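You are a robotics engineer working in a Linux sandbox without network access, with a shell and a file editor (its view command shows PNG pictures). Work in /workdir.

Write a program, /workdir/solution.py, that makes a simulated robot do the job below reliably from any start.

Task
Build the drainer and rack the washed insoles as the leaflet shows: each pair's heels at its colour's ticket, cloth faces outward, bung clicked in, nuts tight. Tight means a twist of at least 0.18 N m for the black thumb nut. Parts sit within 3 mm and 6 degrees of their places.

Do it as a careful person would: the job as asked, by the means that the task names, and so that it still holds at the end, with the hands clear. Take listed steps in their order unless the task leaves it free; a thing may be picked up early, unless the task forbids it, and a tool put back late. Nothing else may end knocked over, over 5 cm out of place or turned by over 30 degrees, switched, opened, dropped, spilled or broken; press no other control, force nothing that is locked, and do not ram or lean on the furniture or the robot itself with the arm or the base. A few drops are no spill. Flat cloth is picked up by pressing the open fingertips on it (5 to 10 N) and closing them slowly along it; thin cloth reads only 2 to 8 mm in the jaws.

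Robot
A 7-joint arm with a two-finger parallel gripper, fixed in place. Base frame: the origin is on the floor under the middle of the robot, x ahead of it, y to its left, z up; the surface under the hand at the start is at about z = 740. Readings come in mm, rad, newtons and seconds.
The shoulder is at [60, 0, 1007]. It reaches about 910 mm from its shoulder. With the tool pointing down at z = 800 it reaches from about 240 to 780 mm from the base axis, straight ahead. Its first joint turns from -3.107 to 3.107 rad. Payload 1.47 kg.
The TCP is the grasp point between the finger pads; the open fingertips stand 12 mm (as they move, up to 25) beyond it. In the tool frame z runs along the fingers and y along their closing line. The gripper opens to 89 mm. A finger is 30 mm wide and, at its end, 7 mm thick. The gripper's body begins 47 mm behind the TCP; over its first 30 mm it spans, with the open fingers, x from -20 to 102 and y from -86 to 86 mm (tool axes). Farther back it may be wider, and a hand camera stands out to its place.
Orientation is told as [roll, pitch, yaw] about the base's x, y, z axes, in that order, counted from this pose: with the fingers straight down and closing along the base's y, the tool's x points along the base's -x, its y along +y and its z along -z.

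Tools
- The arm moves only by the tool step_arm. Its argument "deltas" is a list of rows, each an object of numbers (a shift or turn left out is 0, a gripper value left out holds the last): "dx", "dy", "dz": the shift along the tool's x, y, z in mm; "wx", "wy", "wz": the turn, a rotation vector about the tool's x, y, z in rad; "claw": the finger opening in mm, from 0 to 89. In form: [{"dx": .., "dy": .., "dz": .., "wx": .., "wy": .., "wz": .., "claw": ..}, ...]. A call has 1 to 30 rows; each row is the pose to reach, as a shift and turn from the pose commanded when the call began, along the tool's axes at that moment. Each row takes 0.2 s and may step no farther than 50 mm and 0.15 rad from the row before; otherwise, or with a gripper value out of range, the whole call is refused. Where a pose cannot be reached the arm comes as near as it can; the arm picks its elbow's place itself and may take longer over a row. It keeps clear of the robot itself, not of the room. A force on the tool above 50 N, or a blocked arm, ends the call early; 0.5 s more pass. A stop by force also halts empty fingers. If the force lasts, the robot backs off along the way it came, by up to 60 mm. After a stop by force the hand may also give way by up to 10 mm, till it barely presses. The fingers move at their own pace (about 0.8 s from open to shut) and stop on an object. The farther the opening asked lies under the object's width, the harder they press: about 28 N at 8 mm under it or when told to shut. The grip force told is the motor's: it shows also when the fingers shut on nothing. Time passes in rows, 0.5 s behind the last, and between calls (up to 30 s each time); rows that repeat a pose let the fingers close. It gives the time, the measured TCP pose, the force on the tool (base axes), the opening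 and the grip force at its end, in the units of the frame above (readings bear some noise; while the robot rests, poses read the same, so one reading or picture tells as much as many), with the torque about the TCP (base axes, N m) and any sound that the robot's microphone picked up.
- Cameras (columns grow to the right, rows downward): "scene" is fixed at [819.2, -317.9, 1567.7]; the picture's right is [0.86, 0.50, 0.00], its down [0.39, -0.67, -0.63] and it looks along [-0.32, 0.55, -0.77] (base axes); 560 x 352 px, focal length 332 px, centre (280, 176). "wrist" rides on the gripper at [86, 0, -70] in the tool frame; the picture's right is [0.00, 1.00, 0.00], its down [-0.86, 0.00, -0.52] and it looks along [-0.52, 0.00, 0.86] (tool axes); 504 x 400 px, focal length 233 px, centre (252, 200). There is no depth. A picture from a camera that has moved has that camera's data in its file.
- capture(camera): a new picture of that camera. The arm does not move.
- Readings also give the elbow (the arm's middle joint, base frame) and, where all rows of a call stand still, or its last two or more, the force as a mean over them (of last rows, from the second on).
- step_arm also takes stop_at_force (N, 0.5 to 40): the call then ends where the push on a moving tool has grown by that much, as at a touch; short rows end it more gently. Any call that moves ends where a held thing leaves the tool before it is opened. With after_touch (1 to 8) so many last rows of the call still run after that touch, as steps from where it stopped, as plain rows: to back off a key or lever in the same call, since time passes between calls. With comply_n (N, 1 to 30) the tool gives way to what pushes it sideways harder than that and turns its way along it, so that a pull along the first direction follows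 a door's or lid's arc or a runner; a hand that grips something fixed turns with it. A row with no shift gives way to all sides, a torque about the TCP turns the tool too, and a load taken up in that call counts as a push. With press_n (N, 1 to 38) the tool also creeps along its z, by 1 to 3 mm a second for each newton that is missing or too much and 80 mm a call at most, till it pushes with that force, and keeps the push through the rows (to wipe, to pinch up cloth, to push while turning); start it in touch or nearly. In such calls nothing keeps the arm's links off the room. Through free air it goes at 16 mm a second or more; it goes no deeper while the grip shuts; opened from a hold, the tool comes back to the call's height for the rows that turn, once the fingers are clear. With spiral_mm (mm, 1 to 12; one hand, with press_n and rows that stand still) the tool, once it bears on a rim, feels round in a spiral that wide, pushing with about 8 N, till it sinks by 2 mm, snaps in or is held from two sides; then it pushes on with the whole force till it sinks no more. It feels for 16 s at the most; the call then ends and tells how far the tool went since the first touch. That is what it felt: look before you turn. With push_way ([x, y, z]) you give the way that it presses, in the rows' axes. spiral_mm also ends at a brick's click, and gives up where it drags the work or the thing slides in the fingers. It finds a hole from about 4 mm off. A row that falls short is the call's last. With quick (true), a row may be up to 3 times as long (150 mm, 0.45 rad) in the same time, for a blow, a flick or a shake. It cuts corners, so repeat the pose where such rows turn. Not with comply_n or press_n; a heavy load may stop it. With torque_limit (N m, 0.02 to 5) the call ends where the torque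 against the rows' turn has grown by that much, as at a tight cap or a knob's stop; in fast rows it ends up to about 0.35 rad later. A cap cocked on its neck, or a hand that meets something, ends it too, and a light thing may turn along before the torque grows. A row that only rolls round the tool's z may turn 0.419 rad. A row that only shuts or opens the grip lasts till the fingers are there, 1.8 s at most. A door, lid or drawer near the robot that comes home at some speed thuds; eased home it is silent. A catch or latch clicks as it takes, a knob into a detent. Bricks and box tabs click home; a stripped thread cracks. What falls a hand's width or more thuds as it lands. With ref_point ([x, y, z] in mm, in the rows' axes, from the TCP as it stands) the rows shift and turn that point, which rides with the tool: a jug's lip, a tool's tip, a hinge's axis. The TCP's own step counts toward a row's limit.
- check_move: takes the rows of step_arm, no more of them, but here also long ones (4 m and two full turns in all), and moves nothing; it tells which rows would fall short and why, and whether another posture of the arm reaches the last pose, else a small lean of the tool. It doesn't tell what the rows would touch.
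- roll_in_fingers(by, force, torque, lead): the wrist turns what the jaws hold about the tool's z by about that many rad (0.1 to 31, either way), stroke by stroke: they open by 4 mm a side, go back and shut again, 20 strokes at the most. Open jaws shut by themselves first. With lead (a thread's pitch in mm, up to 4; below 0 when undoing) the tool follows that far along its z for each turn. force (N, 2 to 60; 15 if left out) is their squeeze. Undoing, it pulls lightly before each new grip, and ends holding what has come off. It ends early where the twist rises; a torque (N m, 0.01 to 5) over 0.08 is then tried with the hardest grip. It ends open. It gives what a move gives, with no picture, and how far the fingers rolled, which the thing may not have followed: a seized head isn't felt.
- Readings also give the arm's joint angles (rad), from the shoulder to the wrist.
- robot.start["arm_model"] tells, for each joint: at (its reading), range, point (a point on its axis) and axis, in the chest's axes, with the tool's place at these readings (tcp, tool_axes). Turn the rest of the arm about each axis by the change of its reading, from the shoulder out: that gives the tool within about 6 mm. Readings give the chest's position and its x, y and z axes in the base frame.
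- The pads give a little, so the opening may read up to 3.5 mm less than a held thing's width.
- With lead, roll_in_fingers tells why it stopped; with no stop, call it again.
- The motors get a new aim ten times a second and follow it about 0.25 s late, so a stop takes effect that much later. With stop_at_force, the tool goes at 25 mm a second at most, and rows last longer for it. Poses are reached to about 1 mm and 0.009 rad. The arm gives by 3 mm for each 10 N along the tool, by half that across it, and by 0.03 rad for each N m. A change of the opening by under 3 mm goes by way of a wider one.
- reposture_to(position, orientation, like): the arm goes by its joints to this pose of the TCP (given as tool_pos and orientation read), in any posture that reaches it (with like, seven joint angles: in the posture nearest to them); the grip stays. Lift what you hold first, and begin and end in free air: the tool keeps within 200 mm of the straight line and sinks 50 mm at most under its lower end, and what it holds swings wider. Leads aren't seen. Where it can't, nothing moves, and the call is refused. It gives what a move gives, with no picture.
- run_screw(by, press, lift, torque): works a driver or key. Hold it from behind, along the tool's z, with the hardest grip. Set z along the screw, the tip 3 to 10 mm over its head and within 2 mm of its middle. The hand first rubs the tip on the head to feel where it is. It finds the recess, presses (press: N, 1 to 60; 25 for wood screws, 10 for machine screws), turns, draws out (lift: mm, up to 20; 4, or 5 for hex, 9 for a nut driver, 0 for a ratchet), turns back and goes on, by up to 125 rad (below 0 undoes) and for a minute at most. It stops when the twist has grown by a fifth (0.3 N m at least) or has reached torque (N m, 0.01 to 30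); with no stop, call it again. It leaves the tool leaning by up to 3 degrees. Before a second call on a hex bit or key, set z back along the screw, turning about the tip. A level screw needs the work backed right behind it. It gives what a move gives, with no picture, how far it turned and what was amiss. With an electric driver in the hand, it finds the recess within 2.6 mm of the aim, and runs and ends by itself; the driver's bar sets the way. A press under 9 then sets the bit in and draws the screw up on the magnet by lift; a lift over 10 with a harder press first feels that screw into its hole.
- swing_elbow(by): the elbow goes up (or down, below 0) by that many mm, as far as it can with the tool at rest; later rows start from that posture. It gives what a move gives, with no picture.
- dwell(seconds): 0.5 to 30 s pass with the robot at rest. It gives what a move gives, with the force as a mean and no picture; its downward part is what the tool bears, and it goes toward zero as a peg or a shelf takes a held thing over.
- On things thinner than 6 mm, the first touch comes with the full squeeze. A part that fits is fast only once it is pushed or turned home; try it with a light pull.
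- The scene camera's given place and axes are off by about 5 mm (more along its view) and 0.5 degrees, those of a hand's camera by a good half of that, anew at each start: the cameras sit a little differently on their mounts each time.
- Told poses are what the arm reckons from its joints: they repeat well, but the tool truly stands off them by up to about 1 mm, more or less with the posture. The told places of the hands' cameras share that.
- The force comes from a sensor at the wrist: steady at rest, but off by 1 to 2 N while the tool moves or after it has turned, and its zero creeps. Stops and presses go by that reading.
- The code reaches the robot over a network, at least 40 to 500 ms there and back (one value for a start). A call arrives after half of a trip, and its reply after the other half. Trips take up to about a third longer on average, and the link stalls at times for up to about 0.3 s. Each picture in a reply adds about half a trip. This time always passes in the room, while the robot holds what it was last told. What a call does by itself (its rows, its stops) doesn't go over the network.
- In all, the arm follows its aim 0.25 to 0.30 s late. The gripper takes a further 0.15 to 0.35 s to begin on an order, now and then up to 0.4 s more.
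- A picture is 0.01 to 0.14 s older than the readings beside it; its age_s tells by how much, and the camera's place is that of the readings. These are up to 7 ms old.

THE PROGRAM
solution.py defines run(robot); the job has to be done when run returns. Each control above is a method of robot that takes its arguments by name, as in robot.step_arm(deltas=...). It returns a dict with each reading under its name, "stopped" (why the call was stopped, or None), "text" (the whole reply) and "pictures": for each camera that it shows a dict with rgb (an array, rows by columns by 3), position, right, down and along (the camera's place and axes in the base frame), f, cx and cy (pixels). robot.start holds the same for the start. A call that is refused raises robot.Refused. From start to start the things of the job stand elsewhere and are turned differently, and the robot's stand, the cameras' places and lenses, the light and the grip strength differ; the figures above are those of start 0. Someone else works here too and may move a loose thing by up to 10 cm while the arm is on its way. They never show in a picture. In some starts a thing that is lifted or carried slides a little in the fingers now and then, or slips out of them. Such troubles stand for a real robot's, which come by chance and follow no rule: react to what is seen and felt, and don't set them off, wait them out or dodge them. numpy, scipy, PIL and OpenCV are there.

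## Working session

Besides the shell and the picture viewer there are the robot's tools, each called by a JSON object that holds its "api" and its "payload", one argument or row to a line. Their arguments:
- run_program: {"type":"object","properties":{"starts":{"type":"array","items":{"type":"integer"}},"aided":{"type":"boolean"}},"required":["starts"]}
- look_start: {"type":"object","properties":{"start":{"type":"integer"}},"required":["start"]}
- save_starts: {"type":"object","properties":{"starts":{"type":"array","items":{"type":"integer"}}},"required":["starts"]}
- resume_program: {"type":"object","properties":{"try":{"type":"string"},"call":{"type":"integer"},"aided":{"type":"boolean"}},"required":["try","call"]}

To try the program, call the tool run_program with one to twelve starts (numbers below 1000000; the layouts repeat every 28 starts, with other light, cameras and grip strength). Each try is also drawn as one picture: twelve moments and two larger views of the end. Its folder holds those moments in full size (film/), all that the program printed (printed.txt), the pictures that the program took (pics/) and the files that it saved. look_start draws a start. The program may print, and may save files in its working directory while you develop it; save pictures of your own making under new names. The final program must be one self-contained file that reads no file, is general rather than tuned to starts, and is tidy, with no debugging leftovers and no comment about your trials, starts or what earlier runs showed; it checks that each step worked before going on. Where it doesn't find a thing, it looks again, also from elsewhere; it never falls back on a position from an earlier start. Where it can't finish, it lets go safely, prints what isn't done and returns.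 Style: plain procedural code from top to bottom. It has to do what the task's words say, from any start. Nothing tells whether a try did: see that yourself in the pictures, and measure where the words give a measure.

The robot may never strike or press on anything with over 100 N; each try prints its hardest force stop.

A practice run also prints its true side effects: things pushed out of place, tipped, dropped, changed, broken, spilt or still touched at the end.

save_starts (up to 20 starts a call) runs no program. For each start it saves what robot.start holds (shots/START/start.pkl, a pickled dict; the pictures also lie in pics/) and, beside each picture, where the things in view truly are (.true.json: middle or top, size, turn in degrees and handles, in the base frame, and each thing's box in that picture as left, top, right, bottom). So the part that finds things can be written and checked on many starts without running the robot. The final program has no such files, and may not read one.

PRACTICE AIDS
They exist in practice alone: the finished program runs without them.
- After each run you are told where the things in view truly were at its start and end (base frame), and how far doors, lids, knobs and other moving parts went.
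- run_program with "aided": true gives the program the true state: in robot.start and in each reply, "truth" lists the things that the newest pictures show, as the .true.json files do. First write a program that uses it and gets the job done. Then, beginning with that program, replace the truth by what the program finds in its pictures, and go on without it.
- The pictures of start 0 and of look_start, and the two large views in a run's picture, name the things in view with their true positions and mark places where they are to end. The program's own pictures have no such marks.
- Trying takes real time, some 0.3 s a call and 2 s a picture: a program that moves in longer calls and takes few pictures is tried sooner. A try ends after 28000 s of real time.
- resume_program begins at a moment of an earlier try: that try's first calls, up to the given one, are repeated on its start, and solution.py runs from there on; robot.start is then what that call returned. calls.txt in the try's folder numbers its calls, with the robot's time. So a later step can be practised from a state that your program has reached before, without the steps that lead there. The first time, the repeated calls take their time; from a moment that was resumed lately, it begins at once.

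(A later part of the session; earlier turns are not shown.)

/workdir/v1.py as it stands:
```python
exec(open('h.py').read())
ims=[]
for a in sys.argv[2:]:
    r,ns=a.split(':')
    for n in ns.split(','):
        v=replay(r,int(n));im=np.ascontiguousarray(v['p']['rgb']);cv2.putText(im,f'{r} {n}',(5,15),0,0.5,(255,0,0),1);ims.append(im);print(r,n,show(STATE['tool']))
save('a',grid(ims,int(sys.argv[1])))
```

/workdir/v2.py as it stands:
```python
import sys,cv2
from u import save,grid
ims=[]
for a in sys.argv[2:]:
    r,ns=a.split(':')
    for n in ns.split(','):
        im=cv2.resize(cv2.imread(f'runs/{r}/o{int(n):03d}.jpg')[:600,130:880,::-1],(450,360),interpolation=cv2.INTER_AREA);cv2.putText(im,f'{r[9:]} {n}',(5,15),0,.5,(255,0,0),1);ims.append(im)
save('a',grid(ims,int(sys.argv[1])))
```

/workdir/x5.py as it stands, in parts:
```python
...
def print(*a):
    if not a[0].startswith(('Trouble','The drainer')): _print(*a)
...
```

{"api": "run_program", "payload": {
  "starts": [313,220,217,294,202,228,291,260,215,259,318,271],
  "aided": true
}}

```text
start 313: the program ran to its end; ended at 1694 s after 857 calls; force stops 0; side effects: none; picture: runs/037_start313/film.png
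truly, at the start (base frame, mm): drainer pan middle [411.0, 350.0, 824.0], turned -44.0 degrees; slotted comb middle [602.0, 256.0, 764.0], turned 49.0 degrees; slotted comb middle [641.0, 221.0, 764.0], turned 42.0 degrees; washed grey insole middle [180.0, 524.0, 792.0], turned -59.0 degrees; washed grey insole middle [136.0, 595.0, 792.0], turned -59.0 degrees; grey ticket middle [500.0, 43.0, 764.0], turned -57.0 degrees; washed blue insole middle [209.0, 476.0, 791.0], turned -59.0 degrees; washed blue insole middle [107.0, 643.0, 791.0], turned -59.0 degrees; blue ticket middle [452.0, 117.0, 764.0], turned -57.0 degrees; washed orange insole middle [151.0, 571.0, 789.0], turned -59.0 degrees; washed orange insole middle [195.0, 500.0, 789.0], turned -59.0 degrees; orange ticket middle [524.0, 6.0, 764.0], turned -57.0 degrees; washed purple insole middle [122.0, 619.0, 788.0], turned -59.0 degrees; washed purple insole middle [166.0, 548.0, 788.0], turned -59.0 degrees; purple ticket middle [476.0, 80.0, 764.0], turned -57.0 degrees; carrying handle middle [725.0, 242.0, 746.0], turned 44.0 degrees
truly, at the end (base frame, mm): drainer pan middle [411.0, 350.0, 824.0], turned -45.0 degrees; slotted comb middle [368.0, 306.0, 772.0], turned 135.0 degrees; slotted comb middle [452.0, 392.0, 772.0], turned -45.0 degrees; washed grey insole middle [351.0, 429.0, 806.0], turned -45.0 degrees; washed grey insole middle [372.0, 409.0, 806.0], turned -45.0 degrees; grey ticket middle [259.0, 314.0, 770.0], turned 135.0 degrees; washed blue insole middle [392.0, 391.0, 805.0], turned -45.0 degrees; washed blue insole middle [411.0, 371.0, 805.0], turned -45.0 degrees; blue ticket middle [298.0, 275.0, 770.0], turned 135.0 degrees; washed orange insole middle [431.0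, 351.0, 803.0], turned -45.0 degrees; washed orange insole middle [452.0, 332.0, 803.0], turned -45.0 degrees; orange ticket middle [338.0, 236.0, 770.0], turned -44.0 degrees; washed purple insole middle [470.0, 311.0, 802.0], turned -45.0 degrees; washed purple insole middle [491.0, 292.0, 802.0], turned -44.0 degrees; purple ticket middle [378.0, 197.0, 770.0], turned -44.0 degrees; carrying handle middle [410.0, 349.0, 889.0], turned -45.0 degrees
The drainer is built and the insoles are racked.

start 220: the program ran to its end; ended at 1809 s after 918 calls; force stops 0; side effects: none; picture: runs/037_start220/film.png
truly, at the start (base frame, mm): drainer pan middle [521.0, 400.0, 824.0], turned 44.0 degrees; slotted comb middle [639.0, 250.0, 764.0], turned 48.0 degrees; slotted comb middle [678.0, 192.0, 764.0], turned 54.0 degrees; washed grey insole middle [243.0, 534.0, 792.0], turned -57.0 degrees; washed grey insole middle [198.0, 605.0, 792.0], turned -57.0 degrees; grey ticket middle [569.0, 25.0, 764.0], turned -47.0 degrees; washed blue insole middle [273.0, 487.0, 791.0], turned -57.0 degrees; washed blue insole middle [168.0, 653.0, 791.0], turned -57.0 degrees; blue ticket middle [508.0, 90.0, 764.0], turned -47.0 degrees; washed orange insole middle [213.0, 582.0, 789.0], turned -57.0 degrees; washed orange insole middle [258.0, 511.0, 789.0], turned -57.0 degrees; orange ticket middle [599.0, -7.0, 764.0], turned -47.0 degrees; washed purple insole middle [183.0, 629.0, 788.0], turned -57.0 degrees; washed purple insole middle [228.0, 558.0, 788.0], turned -57.0 degrees; purple ticket middle [539.0, 57.0, 764.0], turned -47.0 degrees; carrying handle middle [734.0, 159.0, 746.0], turned 48.0 degrees
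truly, at the end (base frame, mm): drainer pan middle [521.0, 400.0, 824.0], turned 44.0 degrees; slotted comb middle [564.0, 356.0, 772.0], turned 44.0 degrees; slotted comb middle [479.0, 442.0, 772.0], turned 44.0 degrees; washed grey insole middle [439.0, 341.0, 806.0], turned 45.0 degrees; washed grey insole middle [461.0, 362.0, 806.0], turned 45.0 degrees; grey ticket middle [554.0, 247.0, 770.0], turned 44.0 degrees; washed blue insole middle [480.0, 382.0, 805.0], turned 45.0 degrees; washed blue insole middle [499.0, 401.0, 805.0], turned 44.0 degrees; blue ticket middle [592.0, 286.0, 770.0], turned 44.0 degrees; washed orange insole middle [520.0, 420.0, 803.0], turned 45.0 degrees; washed orange insole middle [541.0, 440.0, 803.0], turned 44.0 degrees; orange ticket middle [634.0, 326.0, 770.0], turned 44.0 degrees; washed purple insole middle [560.0, 460.0, 802.0], turned 44.0 degrees; washed purple insole middle [581.0, 479.0, 802.0], turned 45.0 degrees; purple ticket middle [674.0, 364.0, 770.0], turned 44.0 degrees; carrying handle middle [522.0, 400.0, 889.0], turned 44.0 degrees
Trouble with the red bung: it is not where it was.
The drainer is built and the insoles are racked.

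start 217: the program ran to its end; ended at 1567 s after 846 calls; force stops 0; side effects: none; picture: runs/037_start217/film.png
truly, at the start (base frame, mm): drainer pan middle [472.0, -57.0, 824.0], turned -175.0 degrees; slotted comb middle [509.0, -252.0, 764.0], turned 0.0 degrees; slotted comb middle [600.0, -290.0, 764.0], turned 178.0 degrees; washed grey insole middle [501.0, 266.0, 792.0], turned -89.0 degrees; washed grey insole middle [499.0, 350.0, 792.0], turned -89.0 degrees; grey ticket middle [335.0, -368.0, 764.0], turned -76.0 degrees; washed blue insole middle [502.0, 210.0, 791.0], turned -89.0 degrees; washed blue insole middle [497.0, 406.0, 791.0], turned -89.0 degrees; blue ticket middle [315.0, -282.0, 764.0], turned -76.0 degrees; washed orange insole middle [499.0, 322.0, 789.0], turned -89.0 degrees; washed orange insole middle [501.0, 238.0, 789.0], turned -89.0 degrees; orange ticket middle [346.0, -411.0, 764.0], turned -76.0 degrees; washed purple insole middle [498.0, 378.0, 788.0], turned -89.0 degrees; washed purple insole middle [500.0, 294.0, 788.0], turned -89.0 degrees; purple ticket middle [325.0, -325.0, 764.0], turned -76.0 degrees; carrying handle middle [636.0, -373.0, 746.0], turned -2.0 degrees
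truly, at the end (base frame, mm): drainer pan middle [472.0, -57.0, 824.0], turned -175.0 degrees; slotted comb middle [467.0, 4.0, 772.0], turned 5.0 degrees; slotted comb middle [477.0, -116.0, 772.0], turned -176.0 degrees; washed grey insole middle [570.0, -64.0, 806.0], turned -175.0 degrees; washed grey insole middle [543.0, -66.0, 806.0], turned -175.0 degrees; grey ticket middle [546.0, 81.0, 770.0], turned 5.0 degrees; washed blue insole middle [514.0, -69.0, 805.0], turned -175.0 degrees; washed blue insole middle [487.0, -71.0, 805.0], turned -175.0 degrees; blue ticket middle [489.0, 77.0, 770.0], turned 5.0 degrees; washed orange insole middle [459.0, -73.0, 803.0], turned -175.0 degrees; washed orange insole middle [431.0, -76.0, 803.0], turned -175.0 degrees; orange ticket middle [433.0, 72.0, 770.0], turned 5.0 degrees; washed purple insole middle [403.0, -77.0, 802.0], turned -175.0 degrees; washed purple insole middle [375.0, -80.0, 802.0], turned -175.0 degrees; purple ticket middle [378.0, 68.0, 770.0], turned 5.0 degrees; carrying handle middle [471.0, -56.0, 889.0], turned 4.0 degrees
The drainer is built and the insoles are racked.

start 294: the program ran to its end; ended at 2003 s after 1021 calls; force stops 0; side effects: none; picture: runs/037_start294/film.png
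truly, at the start (base frame, mm): drainer pan middle [486.0, 100.0, 824.0], turned -170.0 degrees; slotted comb middle [539.0, -104.0, 764.0], turned 0.0 degrees; slotted comb middle [512.0, -153.0, 764.0], turned -4.0 degrees; washed grey insole middle [477.0, 405.0, 792.0], turned -99.0 degrees; washed grey insole middle [491.0, 488.0, 792.0], turned -99.0 degrees; grey ticket middle [329.0, -228.0, 764.0], turned -84.0 degrees; washed blue insole middle [468.0, 350.0, 791.0], turned -99.0 degrees; washed blue insole middle [500.0, 543.0, 791.0], turned -99.0 degrees; blue ticket middle [320.0, -141.0, 764.0], turned -84.0 degrees; washed orange insole middle [486.0, 460.0, 789.0], turned -99.0 degrees; washed orange insole middle [472.0, 378.0, 789.0], turned -99.0 degrees; orange ticket middle [334.0, -272.0, 764.0], turned -84.0 degrees; washed purple insole middle [495.0, 516.0, 788.0], turned -99.0 degrees; washed purple insole middle [481.0, 433.0, 788.0], turned -99.0 degrees; purple ticket middle [325.0, -184.0, 764.0], turned -84.0 degrees; carrying handle middle [636.0, -198.0, 746.0], turned 0.0 degrees
truly, at the end (base frame, mm): drainer pan middle [486.0, 100.0, 824.0], turned -170.0 degrees; slotted comb middle [476.0, 161.0, 772.0], turned 10.0 degrees; slotted comb middle [497.0, 42.0, 772.0], turned 10.0 degrees; washed grey insole middle [585.0, 104.0, 806.0], turned -170.0 degrees; washed grey insole middle [558.0, 97.0, 806.0], turned -170.0 degrees; grey ticket middle [546.0, 245.0, 770.0], turned 10.0 degrees; washed blue insole middle [530.0, 92.0, 805.0], turned -170.0 degrees; washed blue insole middle [503.0, 88.0, 805.0], turned -170.0 degrees; blue ticket middle [491.0, 235.0, 770.0], turned 10.0 degrees; washed orange insole middle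 [475.0, 84.0, 803.0], turned -170.0 degrees; washed orange insole middle [447.0, 78.0, 803.0], turned -170.0 degrees; orange ticket middle [435.0, 226.0, 770.0], turned 10.0 degrees; washed purple insole middle [420.0, 75.0, 802.0], turned -170.0 degrees; washed purple insole middle [393.0, 69.0, 802.0], turned -170.0 degrees; purple ticket middle [381.0, 216.0, 770.0], turned 10.0 degrees; carrying handle middle [487.0, 101.0, 889.0], turned -170.0 degrees
Trouble with the grey insole: it slipped out of the fingers.
The drainer is built and the insoles are racked.

start 202: the program ran to its end; ended at 1897 s after 1059 calls; force stops 0; side effects: none; picture: runs/037_start202/film.png
truly, at the start (base frame, mm): drainer pan middle [484.0, -44.0, 824.0], turned 179.0 degrees; slotted comb middle [254.0, -67.0, 764.0], turned 91.0 degrees; slotted comb middle [706.0, -494.0, 764.0], turned 11.0 degrees; washed grey insole middle [457.0, 270.0, 792.0], turned -72.0 degrees; washed grey insole middle [432.0, 350.0, 792.0], turned -72.0 degrees; grey ticket middle [317.0, -335.0, 764.0], turned -85.0 degrees; washed blue insole middle [474.0, 217.0, 791.0], turned -72.0 degrees; washed blue insole middle [415.0, 404.0, 791.0], turned -72.0 degrees; blue ticket middle [309.0, -247.0, 764.0], turned -85.0 degrees; washed orange insole middle [440.0, 324.0, 789.0], turned -72.0 degrees; washed orange insole middle [466.0, 244.0, 789.0], turned -72.0 degrees; orange ticket middle [322.0, -379.0, 764.0], turned -85.0 degrees; washed purple insole middle [423.0, 377.0, 788.0], turned -72.0 degrees; washed purple insole middle [449.0, 297.0, 788.0], turned -72.0 degrees; purple ticket middle [313.0, -291.0, 764.0], turned -85.0 degrees; carrying handle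 middle [585.0, -287.0, 746.0], turned -4.0 degrees
truly, at the end (base frame, mm): drainer pan middle [484.0, -44.0, 824.0], turned 179.0 degrees; slotted comb middle [485.0, 17.0, 772.0], turned 179.0 degrees; slotted comb middle [483.0, -103.0, 772.0], turned 179.0 degrees; washed grey insole middle [581.0, -61.0, 806.0], turned 178.0 degrees; washed grey insole middle [553.0, -60.0, 806.0], turned 179.0 degrees; grey ticket middle [571.0, 86.0, 770.0], turned -1.0 degrees; washed blue insole middle [525.0, -61.0, 805.0], turned 179.0 degrees; washed blue insole middle [497.0, -60.0, 805.0], turned 179.0 degrees; blue ticket middle [515.0, 87.0, 770.0], turned -1.0 degrees; washed orange insole middle [469.0, -59.0, 803.0], turned 179.0 degrees; washed orange insole middle [441.0, -58.0, 803.0], turned 179.0 degrees; orange ticket middle [459.0, 88.0, 770.0], turned -2.0 degrees; washed purple insole middle [413.0, -57.0, 802.0], turned 179.0 degrees; washed purple insole middle [385.0, -56.0, 802.0], turned 179.0 degrees; purple ticket middle [403.0, 90.0, 770.0], turned -1.0 degrees; carrying handle middle [483.0, -43.0, 889.0], turned -2.0 degrees
The drainer is built and the insoles are racked.

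start 228: the program ran to its end; ended at 1778 s after 886 calls; force stops 0; side effects: none; picture: runs/037_start228/film.png
truly, at the start (base frame, mm): drainer pan middle [371.0, 318.0, 824.0], turned -44.0 degrees; slotted comb middle [561.0, 229.0, 764.0], turned 45.0 degrees; slotted comb middle [554.0, 440.0, 764.0], turned 111.0 degrees; washed grey insole middle [174.0, 554.0, 792.0], turned -48.0 degrees; washed grey insole middle [117.0, 616.0, 792.0], turned -48.0 degrees; grey ticket middle [507.0, -1.0, 764.0], turned -44.0 degrees; washed blue insole middle [212.0, 513.0, 791.0], turned -48.0 degrees; washed blue insole middle [79.0, 658.0, 791.0], turned -48.0 degrees; blue ticket middle [444.0, 60.0, 764.0], turned -44.0 degrees; washed orange insole middle [136.0, 596.0, 789.0], turned -48.0 degrees; washed orange insole middle [193.0, 534.0, 789.0], turned -48.0 degrees; orange ticket middle [539.0, -32.0, 764.0], turned -44.0 degrees; washed purple insole middle [98.0, 637.0, 788.0], turned -48.0 degrees; washed purple insole middle [155.0, 575.0, 788.0], turned -48.0 degrees; purple ticket middle [476.0, 29.0, 764.0], turned -44.0 degrees; carrying handle middle [654.0, 200.0, 746.0], turned 33.0 degrees
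truly, at the end (base frame, mm): drainer pan middle [370.0, 317.0, 824.0], turned -44.0 degrees; slotted comb middle [412.0, 360.0, 772.0], turned 136.0 degrees; slotted comb middle [328.0, 274.0, 772.0], turned -44.0 degrees; washed grey insole middle [310.0, 396.0, 806.0], turned -44.0 degrees; washed grey insole middle [329.0, 377.0, 806.0], turned -45.0 degrees; grey ticket middle [218.0, 281.0, 770.0], turned 136.0 degrees; washed blue insole middle [350.0, 356.0, 805.0], turned -44.0 degrees; washed blue insole middle [370.0, 338.0, 805.0], turned -44.0 degrees; blue ticket middle [259.0, 242.0, 770.0], turned 136.0 degrees; washed orange insole middle [390.0, 317.0, 803.0], turned -44.0 degrees; washed orange insole middle [411.0, 299.0, 803.0], turned -44.0 degrees; orange ticket middle [298.0, 203.0, 770.0], turned -44.0 degrees; washed purple insole middle [430.0, 279.0, 802.0], turned -44.0 degrees; washed purple insole middle [450.0, 258.0, 802.0], turned -44.0 degrees; purple ticket middle [338.0, 164.0, 770.0], turned -44.0 degrees; carrying handle middle [370.0, 316.0, 889.0], turned -44.0 degrees
The drainer is built and the insoles are racked.

start 291: the program ran to its end; ended at 2003 s after 1101 calls; force stops 0; side effects: none; picture: runs/037_start291/film.png
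truly, at the start (base frame, mm): drainer pan middle [536.0, -81.0, 824.0], turned 176.0 degrees; slotted comb middle [299.0, -457.0, 764.0], turned -87.0 degrees; slotted comb middle [584.0, -292.0, 764.0], turned -12.0 degrees; washed grey insole middle [495.0, 215.0, 792.0], turned -75.0 degrees; washed grey insole middle [473.0, 296.0, 792.0], turned -75.0 degrees; grey ticket middle [343.0, -347.0, 764.0], turned -90.0 degrees; washed blue insole middle [509.0, 161.0, 791.0], turned -75.0 degrees; washed blue insole middle [459.0, 350.0, 791.0], turned -75.0 degrees; blue ticket middle [343.0, -259.0, 764.0], turned -90.0 degrees; washed orange insole middle [481.0, 269.0, 789.0], turned -75.0 degrees; washed orange insole middle [502.0, 188.0, 789.0], turned -75.0 degrees; orange ticket middle [343.0, -391.0, 764.0], turned -90.0 degrees; washed purple insole middle [466.0, 323.0, 788.0], turned -75.0 degrees; washed purple insole middle [488.0, 242.0, 788.0], turned -75.0 degrees; purple ticket middle [343.0, -303.0, 764.0], turned -90.0 degrees; carrying handle middle [532.0, -363.0, 746.0], turned 0.0 degrees
truly, at the end (base frame, mm): drainer pan middle [536.0, -81.0, 824.0], turned 176.0 degrees; slotted comb middle [540.0, -19.0, 772.0], turned -4.0 degrees; slotted comb middle [532.0, -139.0, 772.0], turned -4.0 degrees; washed grey insole middle [633.0, -100.0, 806.0], turned 176.0 degrees; washed grey insole middle [605.0, -100.0, 806.0], turned 176.0 degrees; washed blue insole middle [577.0, -101.0, 794.0], turned -4.0 degrees; washed blue insole middle [549.0, -97.0, 805.0], turned 176.0 degrees; washed orange insole middle [522.0, -93.0, 803.0], turned 176.0 degrees; washed orange insole middle [494.0, -92.0, 803.0], turned 176.0 degrees;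 washed purple insole middle [466.0, -90.0, 802.0], turned 176.0 degrees; washed purple insole middle [437.0, -88.0, 802.0], turned 176.0 degrees; purple ticket middle [466.0, 56.0, 771.0], turned -4.0 degrees; carrying handle middle [537.0, -79.0, 889.0], turned -4.0 degrees; handle post middle [398.0, -71.0, 815.0], turned -79.0 degrees; handle post middle [674.0, -88.0, 815.0], turned -64.0 degrees; drain bung middle [536.0, -80.0, 760.0], turned 178.0 degrees
Trouble with the blue insole: a move fell short.
Trouble with the blue insole: it is not where it was.
The drainer is built and the insoles are racked.

start 260: the program ran to its end; ended at 1672 s after 865 calls; force stops 0; side effects: none; picture: runs/037_start260/film.png
truly, at the start (base frame, mm): drainer pan middle [514.0, -51.0, 824.0], turned -9.0 degrees; slotted comb middle [563.0, -251.0, 764.0], turned -3.0 degrees; slotted comb middle [575.0, -296.0, 764.0], turned -3.0 degrees; washed grey insole middle [461.0, 251.0, 792.0], turned -91.0 degrees; washed grey insole middle [463.0, 335.0, 792.0], turned -91.0 degrees; grey ticket middle [346.0, -348.0, 764.0], turned -91.0 degrees; washed blue insole middle [460.0, 195.0, 791.0], turned -91.0 degrees; washed blue insole middle [464.0, 391.0, 791.0], turned -91.0 degrees; blue ticket middle [347.0, -260.0, 764.0], turned -91.0 degrees; washed orange insole middle [462.0, 307.0, 789.0], turned -91.0 degrees; washed orange insole middle [460.0, 223.0, 789.0], turned -91.0 degrees; orange ticket middle [345.0, -392.0, 764.0], turned -91.0 degrees; washed purple insole middle [464.0, 363.0, 788.0], turned -91.0 degrees; washed purple insole middle [462.0, 279.0, 788.0], turned -91.0 degrees; purple ticket middle [347.0, -304.0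, 764.0], turned -91.0 degrees; carrying handle middle [541.0, -354.0, 746.0], turned 2.0 degrees
truly, at the end (base frame, mm): drainer pan middle [514.0, -51.0, 824.0], turned -9.0 degrees; slotted comb middle [525.0, 8.0, 772.0], turned -9.0 degrees; slotted comb middle [504.0, -111.0, 772.0], turned -9.0 degrees; washed grey insole middle [420.0, -20.0, 806.0], turned -10.0 degrees; washed grey insole middle [447.0, -25.0, 806.0], turned -9.0 degrees; washed blue insole middle [475.0, -29.0, 805.0], turned -9.0 degrees; washed blue insole middle [502.0, -33.0, 805.0], turned -10.0 degrees; blue ticket middle [464.0, -176.0, 770.0], turned -10.0 degrees; washed orange insole middle [530.0, -39.0, 803.0], turned -9.0 degrees; washed orange insole middle [558.0, -43.0, 803.0], turned -9.0 degrees; orange ticket middle [520.0, -186.0, 770.0], turned -9.0 degrees; washed purple insole middle [585.0, -47.0, 802.0], turned -9.0 degrees; washed purple insole middle [614.0, -52.0, 802.0], turned -9.0 degrees; purple ticket middle [576.0, -196.0, 770.0], turned -9.0 degrees; carrying handle middle [515.0, -52.0, 889.0], turned -10.0 degrees; handle post middle [377.0, -29.0, 815.0], turned -70.0 degrees
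The drainer is built and the insoles are racked.

start 215: the program ran to its end; ended at 1634 s after 865 calls; force stops 0; side effects: none; picture: runs/037_start215/film.png
truly, at the start (base frame, mm): drainer pan middle [509.0, -52.0, 824.0], turned -88.0 degrees; slotted comb middle [505.0, -263.0, 764.0], turned -2.0 degrees; slotted comb middle [513.0, -300.0, 764.0], turned 0.0 degrees; washed grey insole middle [489.0, 248.0, 792.0], turned -92.0 degrees; washed grey insole middle [491.0, 332.0, 792.0], turned -92.0 degrees; grey ticket middle [313.0, -311.0, 764.0], turned -88.0 degrees; washed blue insole middle [488.0, 192.0, 791.0], turned -92.0 degrees; washed blue insole middle [493.0, 388.0, 791.0], turned -92.0 degrees; blue ticket middle [311.0, -223.0, 764.0], turned -88.0 degrees; washed orange insole middle [491.0, 304.0, 789.0], turned -92.0 degrees; washed orange insole middle [488.0, 220.0, 789.0], turned -92.0 degrees; orange ticket middle [314.0, -354.0, 764.0], turned -88.0 degrees; washed purple insole middle [492.0, 360.0, 788.0], turned -92.0 degrees; washed purple insole middle [490.0, 276.0, 788.0], turned -92.0 degrees; purple ticket middle [312.0, -267.0, 764.0], turned -88.0 degrees; carrying handle middle [592.0, -348.0, 746.0], turned -175.0 degrees
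truly, at the end (base frame, mm): drainer pan middle [509.0, -53.0, 824.0], turned -88.0 degrees; slotted comb middle [448.0, -54.0, 772.0], turned -88.0 degrees; slotted comb middle [569.0, -51.0, 772.0], turned -88.0 degrees; washed grey insole middle [522.0, 47.0, 806.0], turned -89.0 degrees; washed grey insole middle [522.0, 18.0, 806.0], turned -89.0 degrees; grey ticket middle [375.0, 28.0, 770.0], turned 91.0 degrees; washed blue insole middle [524.0, -10.0, 805.0], turned -88.0 degrees; washed blue insole middle [524.0, -38.0, 805.0], turned -88.0 degrees; blue ticket middle [377.0, -28.0, 770.0], turned -89.0 degrees; washed orange insole middle [525.0, -66.0, 803.0], turned -89.0 degrees; washed orange insole middle [526.0, -94.0, 803.0], turned -88.0 degrees; orange ticket middle [378.0, -85.0, 770.0], turned -88.0 degrees; washed purple insole middle [526.0, -122.0, 802.0], turned -88.0 degrees; washed purple insole middle [526.0, -150.0, 802.0], turned -88.0 degrees; purple ticket middle [379.0, -140.0, 770.0], turned -89.0 degrees; carrying handle middle [508.0, -53.0, 889.0], turned 91.0 degrees
The drainer is built and the insoles are racked.

start 259: the program ran to its end; ended at 1732 s after 900 calls; force stops 0; side effects: none; picture: runs/037_start259/film.png
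truly, at the start (base frame, mm): drainer pan middle [405.0, 39.0, 824.0], turned -89.0 degrees; slotted comb middle [495.0, -150.0, 764.0], turned 0.0 degrees; slotted comb middle [438.0, -197.0, 764.0], turned -3.0 degrees; washed grey insole middle [480.0, 349.0, 792.0], turned -102.0 degrees; washed grey insole middle [497.0, 431.0, 792.0], turned -102.0 degrees; washed blue insole middle [468.0, 294.0, 791.0], turned -102.0 degrees; washed blue insole middle [509.0, 486.0, 791.0], turned -102.0 degrees; washed orange insole middle [491.0, 404.0, 789.0], turned -102.0 degrees; washed orange insole middle [474.0, 322.0, 789.0], turned -102.0 degrees; washed purple insole middle [503.0, 459.0, 788.0], turned -102.0 degrees; washed purple insole middle [485.0, 377.0, 788.0], turned -102.0 degrees; carrying handle middle [489.0, -267.0, 746.0], turned 2.0 degrees; handle post middle [495.0, -353.0, 817.0], turned -76.0 degrees; handle post middle [553.0, -338.0, 817.0], turned -76.0 degrees; drain bung middle [364.0, -418.0, 751.0], turned -67.0 degrees; black thumb nut middle [408.0, -347.0, 746.0], turned -97.0 degrees
truly, at the end (base frame, mm): drainer pan middle [405.0, 39.0, 824.0], turned -89.0 degrees; slotted comb middle [344.0, 38.0, 772.0], turned 91.0 degrees; slotted comb middle [464.0, 40.0, 772.0], turned 91.0 degrees; washed grey insole middle [418.0, 137.0, 806.0], turned -89.0 degrees; washed grey insole middle [418.0, 109.0, 806.0], turned -89.0 degrees; grey ticket middle [271.0, 120.0, 770.0], turned 91.0 degrees; washed blue insole middle [419.0, 82.0, 805.0], turned -89.0 degrees; washed blue insole middle [419.0, 54.0, 805.0], turned -89.0 degrees; blue ticket middle [273.0, 63.0, 770.0], turned 91.0 degrees; washed orange insole middle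 [419.0, 26.0, 803.0], turned -89.0 degrees; washed orange insole middle [420.0, -3.0, 803.0], turned -89.0 degrees; orange ticket middle [273.0, 8.0, 770.0], turned -89.0 degrees; washed purple insole middle [420.0, -31.0, 802.0], turned -89.0 degrees; washed purple insole middle [420.0, -58.0, 802.0], turned -89.0 degrees; purple ticket middle [274.0, -48.0, 770.0], turned -89.0 degrees; carrying handle middle [403.0, 40.0, 889.0], turned 91.0 degrees
The drainer is built and the insoles are racked.

start 318: the program ran to its end; ended at 1869 s after 997 calls; force stops 0; side effects: none; picture: runs/037_start318/film.png
truly, at the start (base frame, mm): drainer pan middle [393.0, 399.0, 824.0], turned -46.0 degrees; slotted comb middle [554.0, 254.0, 764.0], turned -132.0 degrees; slotted comb middle [567.0, 211.0, 764.0], turned 46.0 degrees; washed grey insole middle [221.0, 632.0, 792.0], turned -45.0 degrees; washed grey insole middle [162.0, 691.0, 792.0], turned -45.0 degrees; grey ticket middle [465.0, 53.0, 764.0], turned -43.0 degrees; washed blue insole middle [261.0, 592.0, 791.0], turned -45.0 degrees; washed blue insole middle [122.0, 730.0, 791.0], turned -45.0 degrees; blue ticket middle [401.0, 113.0, 764.0], turned -43.0 degrees; washed orange insole middle [182.0, 671.0, 789.0], turned -45.0 degrees; washed orange insole middle [241.0, 612.0, 789.0], turned -45.0 degrees; orange ticket middle [497.0, 23.0, 764.0], turned -43.0 degrees; washed purple insole middle [142.0, 711.0, 788.0], turned -45.0 degrees; washed purple insole middle [202.0, 651.0, 788.0], turned -45.0 degrees; purple ticket middle [433.0, 83.0, 764.0], turned -43.0 degrees; carrying handle middle [638.0, 218.0, 746.0], turned 43.0 degrees
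truly, at the end (base frame, mm): drainer pan middle [393.0, 398.0, 824.0], turned -46.0 degrees; slotted comb middle [349.0, 356.0, 772.0], turned -46.0 degrees; slotted comb middle [436.0, 439.0, 772.0], turned 134.0 degrees; washed grey insole middle [337.0, 478.0, 806.0], turned -46.0 degrees; washed grey insole middle [355.0, 458.0, 806.0], turned -46.0 degrees; grey ticket middle [239.0, 368.0, 770.0], turned 134.0 degrees; washed blue insole middle [375.0, 438.0, 805.0], turned -47.0 degrees; washed blue insole middle [393.0, 418.0, 805.0], turned -46.0 degrees; blue ticket middle [278.0, 328.0, 770.0], turned 133.0 degrees; washed orange insole middle [413.0, 399.0, 803.0], turned -46.0 degrees; washed orange insole middle [432.0, 378.0, 803.0], turned -46.0 degrees; orange ticket middle [316.0, 288.0, 770.0], turned 133.0 degrees; washed purple insole middle [452.0, 358.0, 802.0], turned -46.0 degrees; washed purple insole middle [471.0, 337.0, 802.0], turned -46.0 degrees; purple ticket middle [354.0, 247.0, 770.0], turned -47.0 degrees; carrying handle middle [391.0, 398.0, 889.0], turned 133.0 degrees
Trouble with the blue insole: it slipped out of the fingers.
Trouble with the blue insole: it slipped out of the fingers.
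The drainer is built and the insoles are racked.

start 271: the program ran to its end; ended at 1986 s after 1011 calls; force stops 0; side effects: none; picture: runs/037_start271/film.png
truly, at the start (base frame, mm): drainer pan middle [509.0, -52.0, 824.0], turned -88.0 degrees; slotted comb middle [505.0, -263.0, 764.0], turned -2.0 degrees; slotted comb middle [513.0, -300.0, 764.0], turned 0.0 degrees; washed grey insole middle [489.0, 248.0, 792.0], turned -92.0 degrees; washed grey insole middle [491.0, 332.0, 792.0], turned -92.0 degrees; grey ticket middle [313.0, -311.0, 764.0], turned -88.0 degrees; washed blue insole middle [488.0, 192.0, 791.0], turned -92.0 degrees; washed blue insole middle [493.0, 388.0, 791.0], turned -92.0 degrees; blue ticket middle [311.0, -223.0, 764.0], turned -88.0 degrees; washed orange insole middle [491.0, 304.0, 789.0], turned -92.0 degrees; washed orange insole middle [488.0, 220.0, 789.0], turned -92.0 degrees; orange ticket middle [314.0, -354.0, 764.0], turned -88.0 degrees; washed purple insole middle [492.0, 360.0, 788.0], turned -92.0 degrees; washed purple insole middle [490.0, 276.0, 788.0], turned -92.0 degrees; purple ticket middle [312.0, -267.0, 764.0], turned -88.0 degrees; carrying handle middle [592.0, -348.0, 746.0], turned -175.0 degrees
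truly, at the end (base frame, mm): drainer pan middle [510.0, -52.0, 824.0], turned -88.0 degrees; slotted comb middle [448.0, -54.0, 772.0], turned -89.0 degrees; slotted comb middle [569.0, -50.0, 772.0], turned -88.0 degrees; washed grey insole middle [522.0, 47.0, 806.0], turned -88.0 degrees; washed grey insole middle [523.0, 18.0, 806.0], turned -89.0 degrees; grey ticket middle [376.0, 28.0, 770.0], turned 91.0 degrees; washed blue insole middle [524.0, -10.0, 805.0], turned -89.0 degrees; washed blue insole middle [524.0, -37.0, 805.0], turned -88.0 degrees; blue ticket middle [377.0, -28.0, 770.0], turned -88.0 degrees; washed orange insole middle [525.0, -66.0, 803.0], turned -88.0 degrees; washed orange insole middle [526.0, -94.0, 803.0], turned -88.0 degrees; orange ticket middle [378.0, -84.0, 770.0], turned -88.0 degrees; washed purple insole middle [527.0, -122.0, 802.0], turned -88.0 degrees; washed purple insole middle [526.0, -149.0, 802.0], turned -89.0 degrees; purple ticket middle [381.0, -140.0, 770.0], turned -89.0 degrees; carrying handle middle [508.0, -53.0, 889.0], turned 91.0 degrees
Trouble with the orange insole: it slipped out of the fingers.
Trouble with the black post: it slipped out of the fingers.
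Trouble with the teal handle: the fingers did not get hold of it.
The drainer is built and the insoles are racked.
```

```bash
cd /workdir; awk '/STEP blue insole/{c++} c==1' runs/037_start291/log.txt | grep -v "  settle" | cut -c1-200 | head -90; cut -c1-250 a.txt | head -12; tail -3 b.txt | cut -c1-250
```

```text
 404  67  694 STEP blue insole 509.5 160.3 747.9 14.98
 407  68  698  plan 0.41 ([60. 0. 86.17] 0.00 0)
 412  69  707  seen 0.70 [ 0. -0.05 0. ]
 415  69  712  gripped 5.50
 416  69  715   carry 21 [203 225 203 201] [184 186 186 186 186 206]
 422  70  730  pan 0.62 536.3 -80.2 739.9 176.17
 424  70  732  TROUBLE a move fell short
 424  70  732   carry 22 [203 226 204 201] [161 186 186 186 186 186]
 429  70  748     > stopped in row 3: TOUCH | 
 429  70  748  set down 53.88
 436  71  757  MOVED tub 0.10 (0.53 0.32) 484.8 255.2 739.9 14.95 440.9 246.8 739.9 -165.80
 436  71  757  weak tub 0.32
 450  74  772  plan 0.33 ([45. 0. 83.67] 0.00 0)
 456  75  780  seen 0.14 [ 0. -0. 0.]
 456  75  780  TROUBLE it is not where it was
 467  78  794  trace [464.68 150.72] (0.41 0.52 0.77) [516.93 124.82 774.48]
 481  81  815  close (0.33 0.48 0.67) [517.81 127.58 780.6 ] [-0.09 -0.64 0.76]
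 491  84  834  trace [431.52 79.83] (0.22 0.31 0.44) [509.89 85.93 795.29]
 505  87  855  close (0.16 0.30 0.37) [494.32 84.21 795.71] [ 0.03 -0.38 0.93]
 515  90  874  plan inf None
 515  90  874  plan 5 None
 515  90  874  plan 5 None
 515  90  874  plan 5 None
 515  90  874  plan 5 None
 515  90  874  plan 5.72 ([106.19 0. 91.06] -0.14 0.00)
 515  90  874  FETCH 437.4 -89.6 761.9 -93.83 1.00 [ 0.01 0.14 -0.99]
 520  91  894  seen 0.48 [ 0. 0.77 -0. ]
 523  91  899  gripped 5.50
 524  91  902   carry 21 [177 192 205 240] [159 172 193 190 178 177 173]
 529  91  916     > stopped in row 5: TOUCH | 
 529  91  916  set down -2.69
 542  94  932  trace [437.41 -89.65] (0.43 0.43 0.78) [436.45 -88.95 799.56]
 556  97  952  close (0.40 0.52 0.80) [436.27 -87.71 799.52] [ 0.01 -0. 1. ]
 556  97  952  plan 0.46 ([75. 0. 85.37] 0.00 0)
 562  98  969  seen 0.42 [-0. -0.03 -0. ]
 565  98  974  gripped 5.50
 566  98  976   carry 10 [177 201 183] [193 167 205]
 569  99  982  pan 0.62 535.9 -80.1 739.9 176.19
 573  99  991     > stopped in row 9: TOUCH | 
 573  99  991  felt -4.43 0.40 0
 573  99  991  home -4.43
 583 101 1004  placed 0.32 [-1.29 -0.81 -0. ] [-0. -0.]
0 35 2 comb [220  18] 90 take(w48 o58 x3 p0.4 s0.0) down(0.0,-1) take(w14 o34 x-4 p-1.2 s0.0) OK 9s
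1 143 1 comb [184  60] 90 P nudge[17 17]False P nudge[-17 -17]True P nudge[17 17]False P nudge[-17 -17]True P nudge[17 17]False P nudge[-17 -17]True P nudge[17 17]False 1049s
 plan inf None
 plan 5 None
 plan 5 None
 plan 5 None
 plan 5 None
 plan inf None
 plan inf None
 plan inf None
 plan inf None
 NUDGE False [17.58 17.77] [ 0. 0. -1.]
9 9 1 comb [-14 -49] 90 take(w48 o68 x34 p-0.2 s-0.0) down(0.0,-1) take(w14 o34 x-4 p-1.2 s0.0) OK 12s
10 34 2 comb [-21 -48] 90 take(w48 o68 x34 p-0.2 s-0.0) down(0.0,-1) take(w14 o34 x-2 p1.3 s-0.0) OK 49s
11 34 2 comb [ 20 105] 90 P nudge[24  0]True P nudge[-24   0]True P nudge[24  0]True P nudge[-24   0]True P nudge[24  0]True P nudge[-24   0]True P nudge[24  0]True 614s
```

```bash
cd /workdir && sed -n 414,432p runs/037_start291/calls.txt | cut -c1-330; grep -n " 42[0-9]  *7" runs/037_start291/log.txt | cut -c1-220; python v2.py 3 037_start291:68,70,71,75,79,91,95,98,100; cat dev.py
```

```text
414 712.3 s step_arm
415 714.8 s step_arm
416 723.7 s step_arm
417 725.2 s step_arm
418 727.5 s reposture_to
419 729.0 s step_arm
420 730.2 s dwell
421 730.4 s capture
422 731.5 s step_arm
423 732.4 s step_arm
424 741.6 s step_arm
425 743.5 s step_arm
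426 744.9 s reposture_to
427 746.5 s step_arm
428 747.8 s step_arm
429 749.7 s step_arm
430 751.0 s step_arm
431 752.1 s step_arm
432 754.0 s step_arm
205: 422  70  730  pan 0.62 536.3 -80.2 739.9 176.17
206: 424  70  732  TROUBLE a move fell short
207: 424  70  732   carry 22 [203 226 204 201] [161 186 186 186 186 186]
208: 425  70  742   settle carried [-0.24 0.05 0.29 -0.03 -0.11 0.02 0.1 ]
209: 429  70  748     > stopped in row 3: TOUCH | 
210: 429  70  748  set down 53.88


import pickle,re,time,traceback
np.set_printoptions(suppress=True,precision=2,linewidth=190)
DEV=dict(log=[],looks=[],calls=0,t=0)
def show(f): return f'{f[0,3]:.1f} {f[1,3]:.1f} {f[2,3]:.1f} {np.degrees(yaw_of(f)):.2f}'
def fmt(a):
    if isinstance(a,(float,np.floating)): return f'{a:.2f}'
    if isinstance(a,(tuple,list)): return '('+' '.join(map(fmt,a))+')'
    return re.sub(r'\s+',' ',str(a)) if isinstance(a,np.ndarray) else str(a)
def dev(*a): DEV['log'].append(f"{DEV['calls']:4d} {len(DEV['looks']):3d} {DEV['t']:4.0f} "+' '.join(map(fmt,a)))
def dev_note(r):
    DEV['calls']+=1;DEV['t']=r['t']
    extra=[l for l in r['text'].split('\n') if l and not re.match(r'(t|tool_pos|orientation|ft_force|wrist_torque|gripper_width|grasp_force|joint angles|elbow|chest position|chest axes|mean force|joints allow|stops so far)\b.*:',l)]
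    if extra or r.get('stopped'): dev('    >',(str(r.get('stopped'))+' | '+' / '.join(l for l in extra if not r.get('stopped') or r['stopped'] not in l)).replace('the force on the tool changed by as much as was asked; the commanded pose now lies on the row\'s line, as far along as the tool got','TOUCH')[:400])
def dev_look():
    DEV['calls']+=1
    DEV['looks'].append(dict({k:STATE.get(k) for k in('tool','opening','mount','table','gain','in_hand','ahead','width','spread')},held=[t is STATE['held'] for t in THINGS],things=[{k:(v if k!='base' else ([i for i,o in enumerate(THINGS) if o is v]+[None])[0]) for k,v in t.items() if k not in('solids','edges','points','home')} for t in THINGS]))
def dev_draw(v,things,k=2):
    im=cv2.resize(np.uint8(np.clip(v['soft'],0,255)),None,fx=k,fy=k,interpolation=cv2.INTER_CUBIC)
    for t in things:
        e=seen_edges(v,t)
        for q,c in zip(project(v,apply(t['pose'],e[0])),e[2]): cv2.circle(im,tuple(np.int32((q+.5)*k)),1,(255,0,0) if norm(c)>105 else (0,0,255),-1)
    cv2.imwrite(f"o{len(DEV['looks']):03d}.jpg",im[:,:,::-1])
_run=run
def run(robot):
    try: _run(robot)
    except Exception as e: dev('CRASH',traceback.format_exc());print('CRASH',repr(e)[:200])
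    finally:
        dev('END cpu',time.process_time());open('log.txt','w').write('\n'.join(DEV['log'])+'\n');pickle.dump(DEV['looks'],open('looks.pkl','wb'))

def dev_carry(path): return path[ WARN:0@0.012] global loadsave.cpp:275 findDecoder imread_('runs/037_start291/o068.jpg'): can't open/read file: check file path/integrity
Traceback (most recent call last):
  File "/workdir/v2.py", line 7, in <module>
    im=cv2.resize(cv2.imread(f'runs/{r}/o{int(n):03d}.jpg')[:600,130:880,::-1],(450,360),interpolation=cv2.INTER_AREA);cv2.putText(im,f'{r[9:]} {n}',(5,15),0,.5,(255,0,0),1);ims.append(im)
                  ~~~~~~~~~~~~~~~~~~~~~~~~~~~~~~~~~~~~~~~~~^^^^^^^^^^^^^^^^^^^
TypeError: 'NoneType' object is not subscriptable
```

View /workdir/v/a.png

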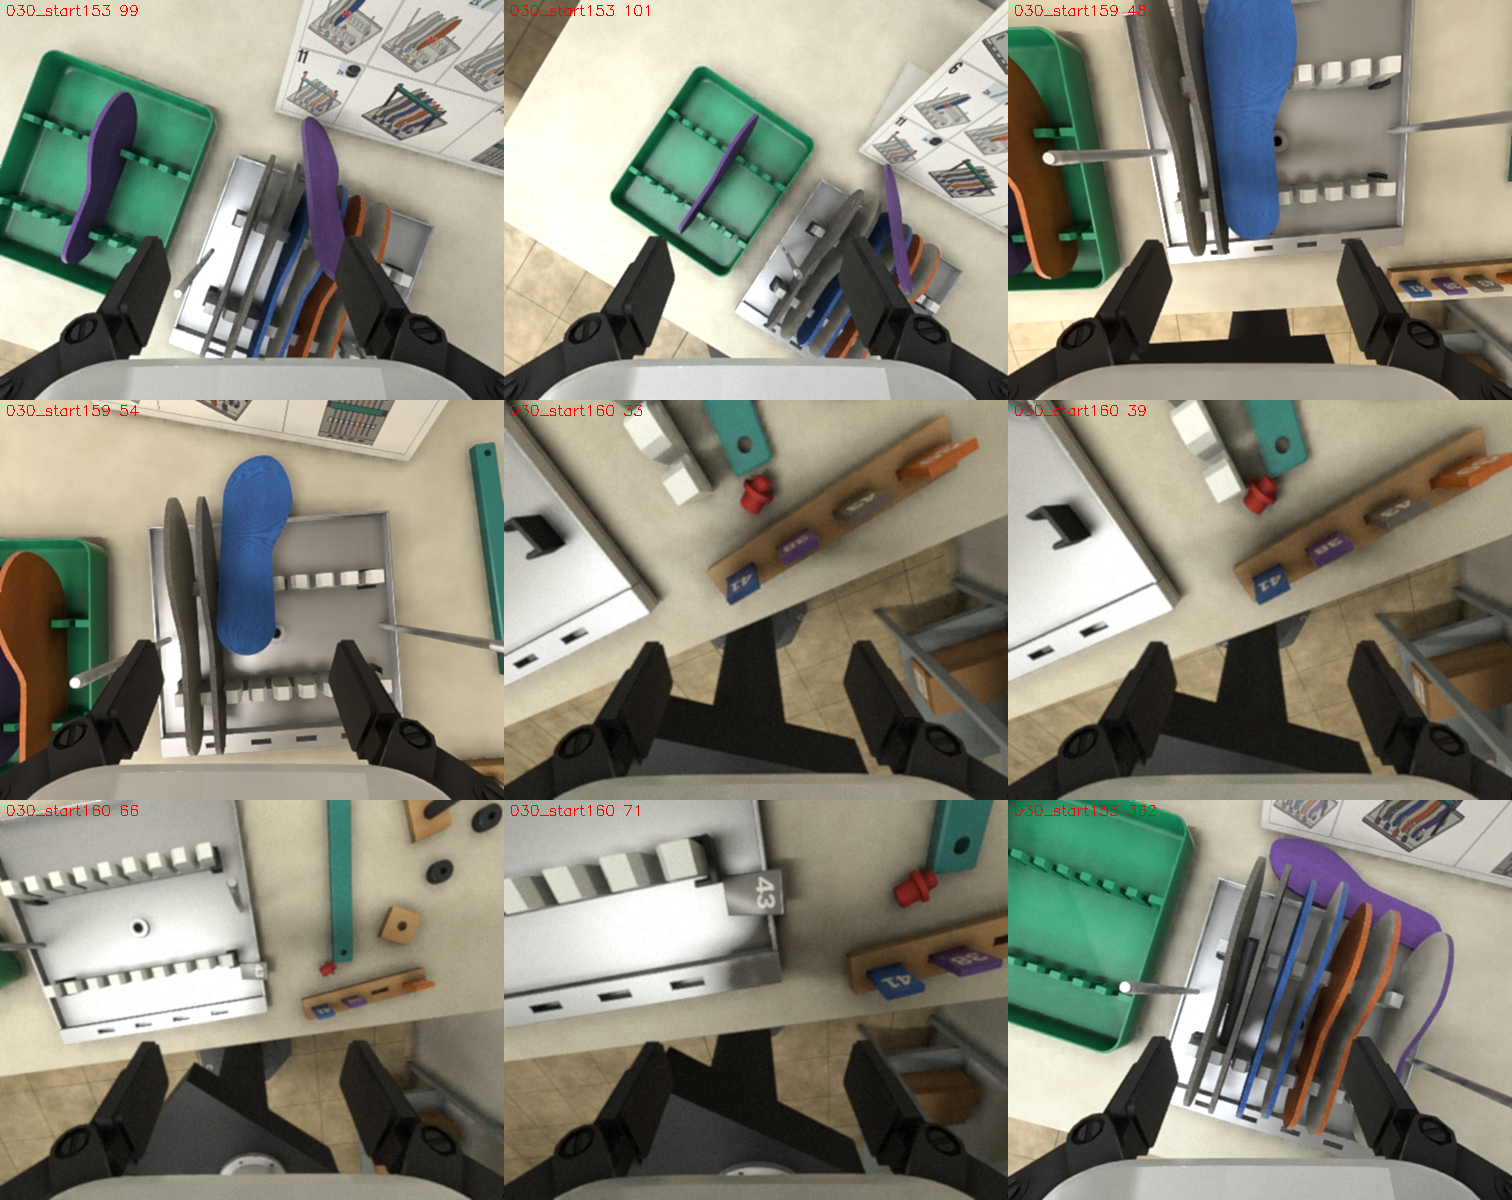

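```bash
cd /workdir && sed -n 196,210p runs/037_start291/log.txt | cut -c1-220; grep -h "settle carried" runs/037_start291/log.txt | head -12; python v1.py 3 037_start291:68,70,71,75,79,91,95,98,100
```

```text
 394  65  680  home 0.00
 404  67  694  placed 0.56 [ 0.46 0.18 -0. ] [-0. -0.]
 404  67  694 STEP blue insole 509.5 160.3 747.9 14.98
 407  68  698  plan 0.41 ([60. 0. 86.17] 0.00 0)
 412  69  707  seen 0.70 [ 0. -0.05 0. ]
 414  69  711   settle [-0.17 -0.33 -0.47]
 415  69  712  gripped 5.50
 416  69  715   carry 21 [203 225 203 201] [184 186 186 186 186 206]
 417  69  724   settle carried [ 0.25 0.01 -0.28 -0.02 0.1 0.02 -0.08]
 422  70  730  pan 0.62 536.3 -80.2 739.9 176.17
 424  70  732  TROUBLE a move fell short
 424  70  732   carry 22 [203 226 204 201] [161 186 186 186 186 186]
 425  70  742   settle carried [-0.24 0.05 0.29 -0.03 -0.11 0.02 0.1 ]
 429  70  748     > stopped in row 3: TOUCH | 
 429  70  748  set down 53.88
 108  27  207   settle carried [ 0.21 0.01 -0.24 -0. 0.11 -0. -0.08]
 133  30  250   settle carried [-0.04 0. 0.04 -0. -0.01 0.01 0.01]
 165  35  306   settle carried [-0.48 0.03 0.5 -0. -0.16 0.01 0.12]
 208  40  374   settle carried [-0.36 0.04 0.42 -0.01 -0.26 0.03 0.18]
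 236  44  422   settle carried [-0.34 0.02 0.36 -0. -0.16 0.01 0.11]
 274  48  484   settle carried [-0.45 0.02 0.45 -0. -0.12 0.01 0.09]
 306  52  536   settle carried [-0.42 -0. 0.42 -0. -0.01 0. 0.01]
 334  56  583   settle carried [ 0.34 0.04 -0.43 -0.01 0.22 0.02 -0.14]
 388  64  669   settle carried [ 0.37 0.03 -0.43 -0. 0.18 0.01 -0.12]
 417  69  724   settle carried [ 0.25 0.01 -0.28 -0.02 0.1 0.02 -0.08]
 425  70  742   settle carried [-0.24 0.05 0.29 -0.03 -0.11 0.02 0.1 ]
 525  91  911   settle carried [ 0.37 0. -0.37 0. 0. -0. -0. ]
037_start291 68 473.1 147.1 985.2 19.8
037_start291 70 572.4 -160.0 914.5 -93.7
037_start291 71 473.5 147.2 984.6 19.6
037_start291 75 508.6 162.0 925.5 14.0
037_start291 79 502.1 34.9 939.5 4.8
037_start291 91 618.7 190.0 885.5 3.7
037_start291 95 397.6 -167.2 939.9 -26.2
037_start291 98 431.7 -161.9 935.4 -93.2
037_start291 100 427.6 -85.3 984.8 -13.2
```

View /workdir/v/a.png

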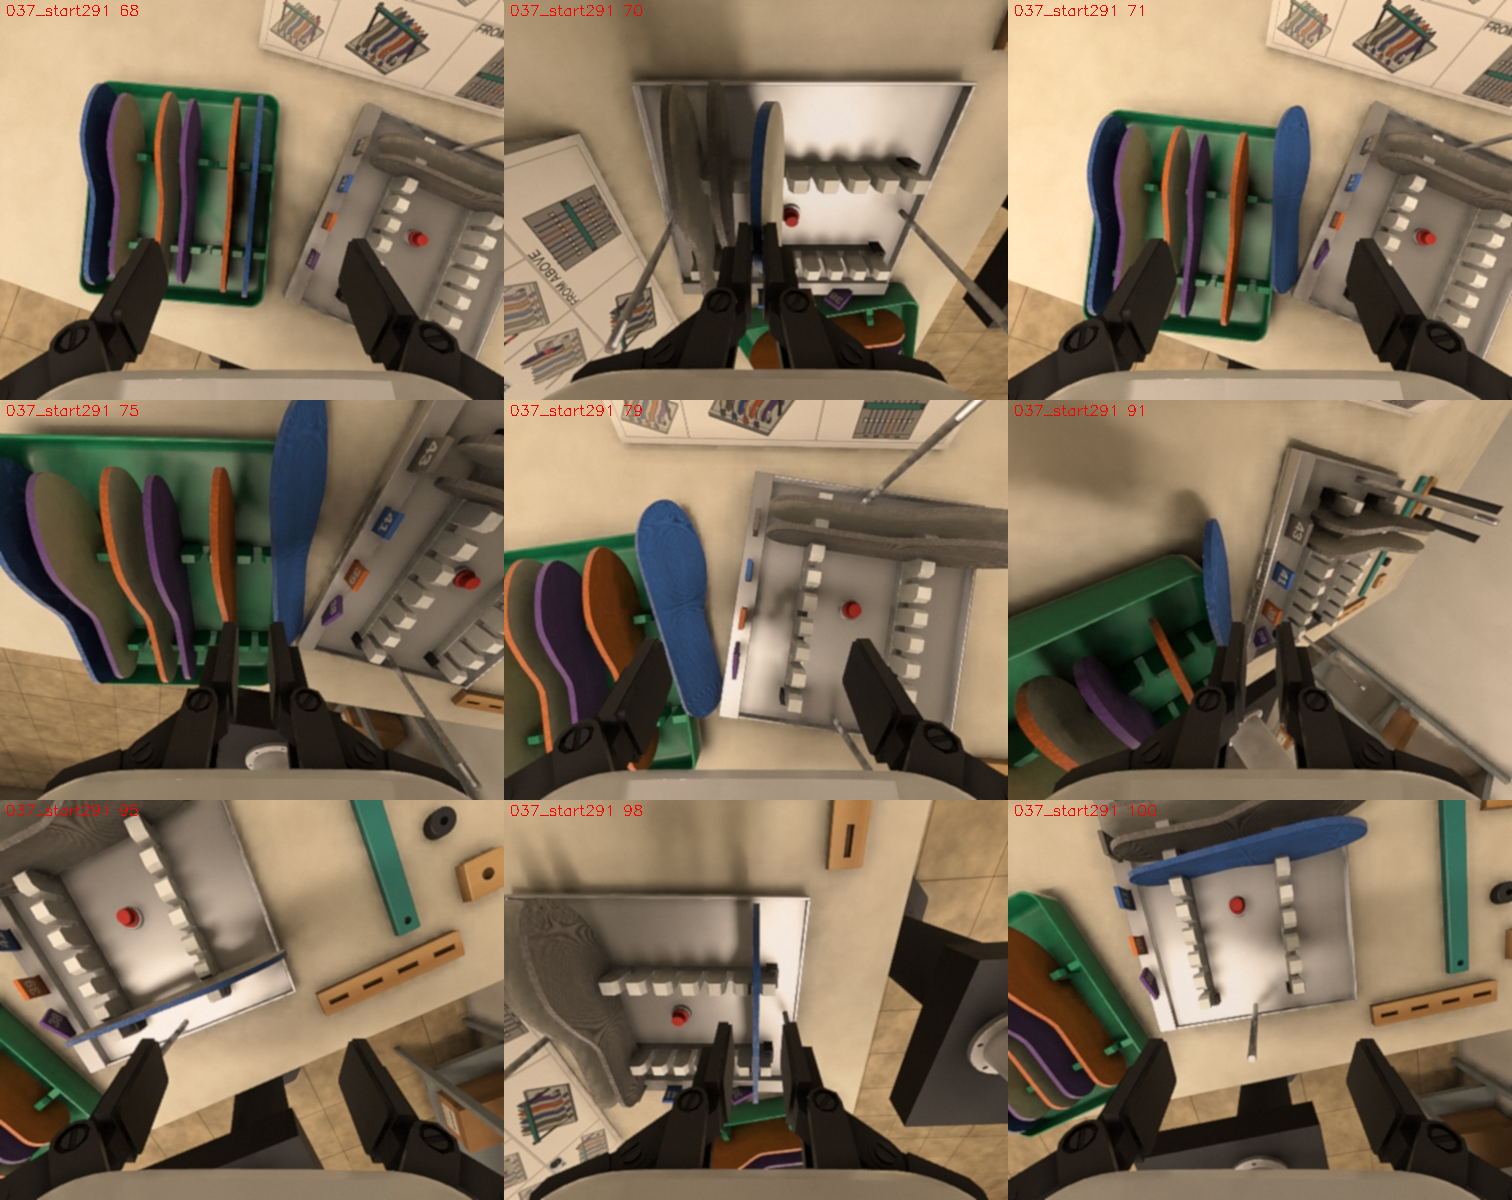

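```bash
cd /workdir && cat > solution.py <<'EOF'
import cv2
def run(robot):
    s=robot.start
    print(s['tool_pos'],s['orientation'],s['ft_force'],s['wrist_torque'],s['gripper_width'],s['grasp_force'])
    r=robot.capture(camera='scene')
    im=r['pictures']['scene']['rgb']
    cv2.imwrite('sc.png',cv2.resize(im[:,:,::-1],None,fx=3,fy=3,interpolation=cv2.INTER_CUBIC))
    r=robot.capture(camera='wrist')
    for t in r['truth']:
        if 'blue insole' in str(t) or 'purple ticket' in str(t): print(t)
EOF
```

```text
(no output)
```

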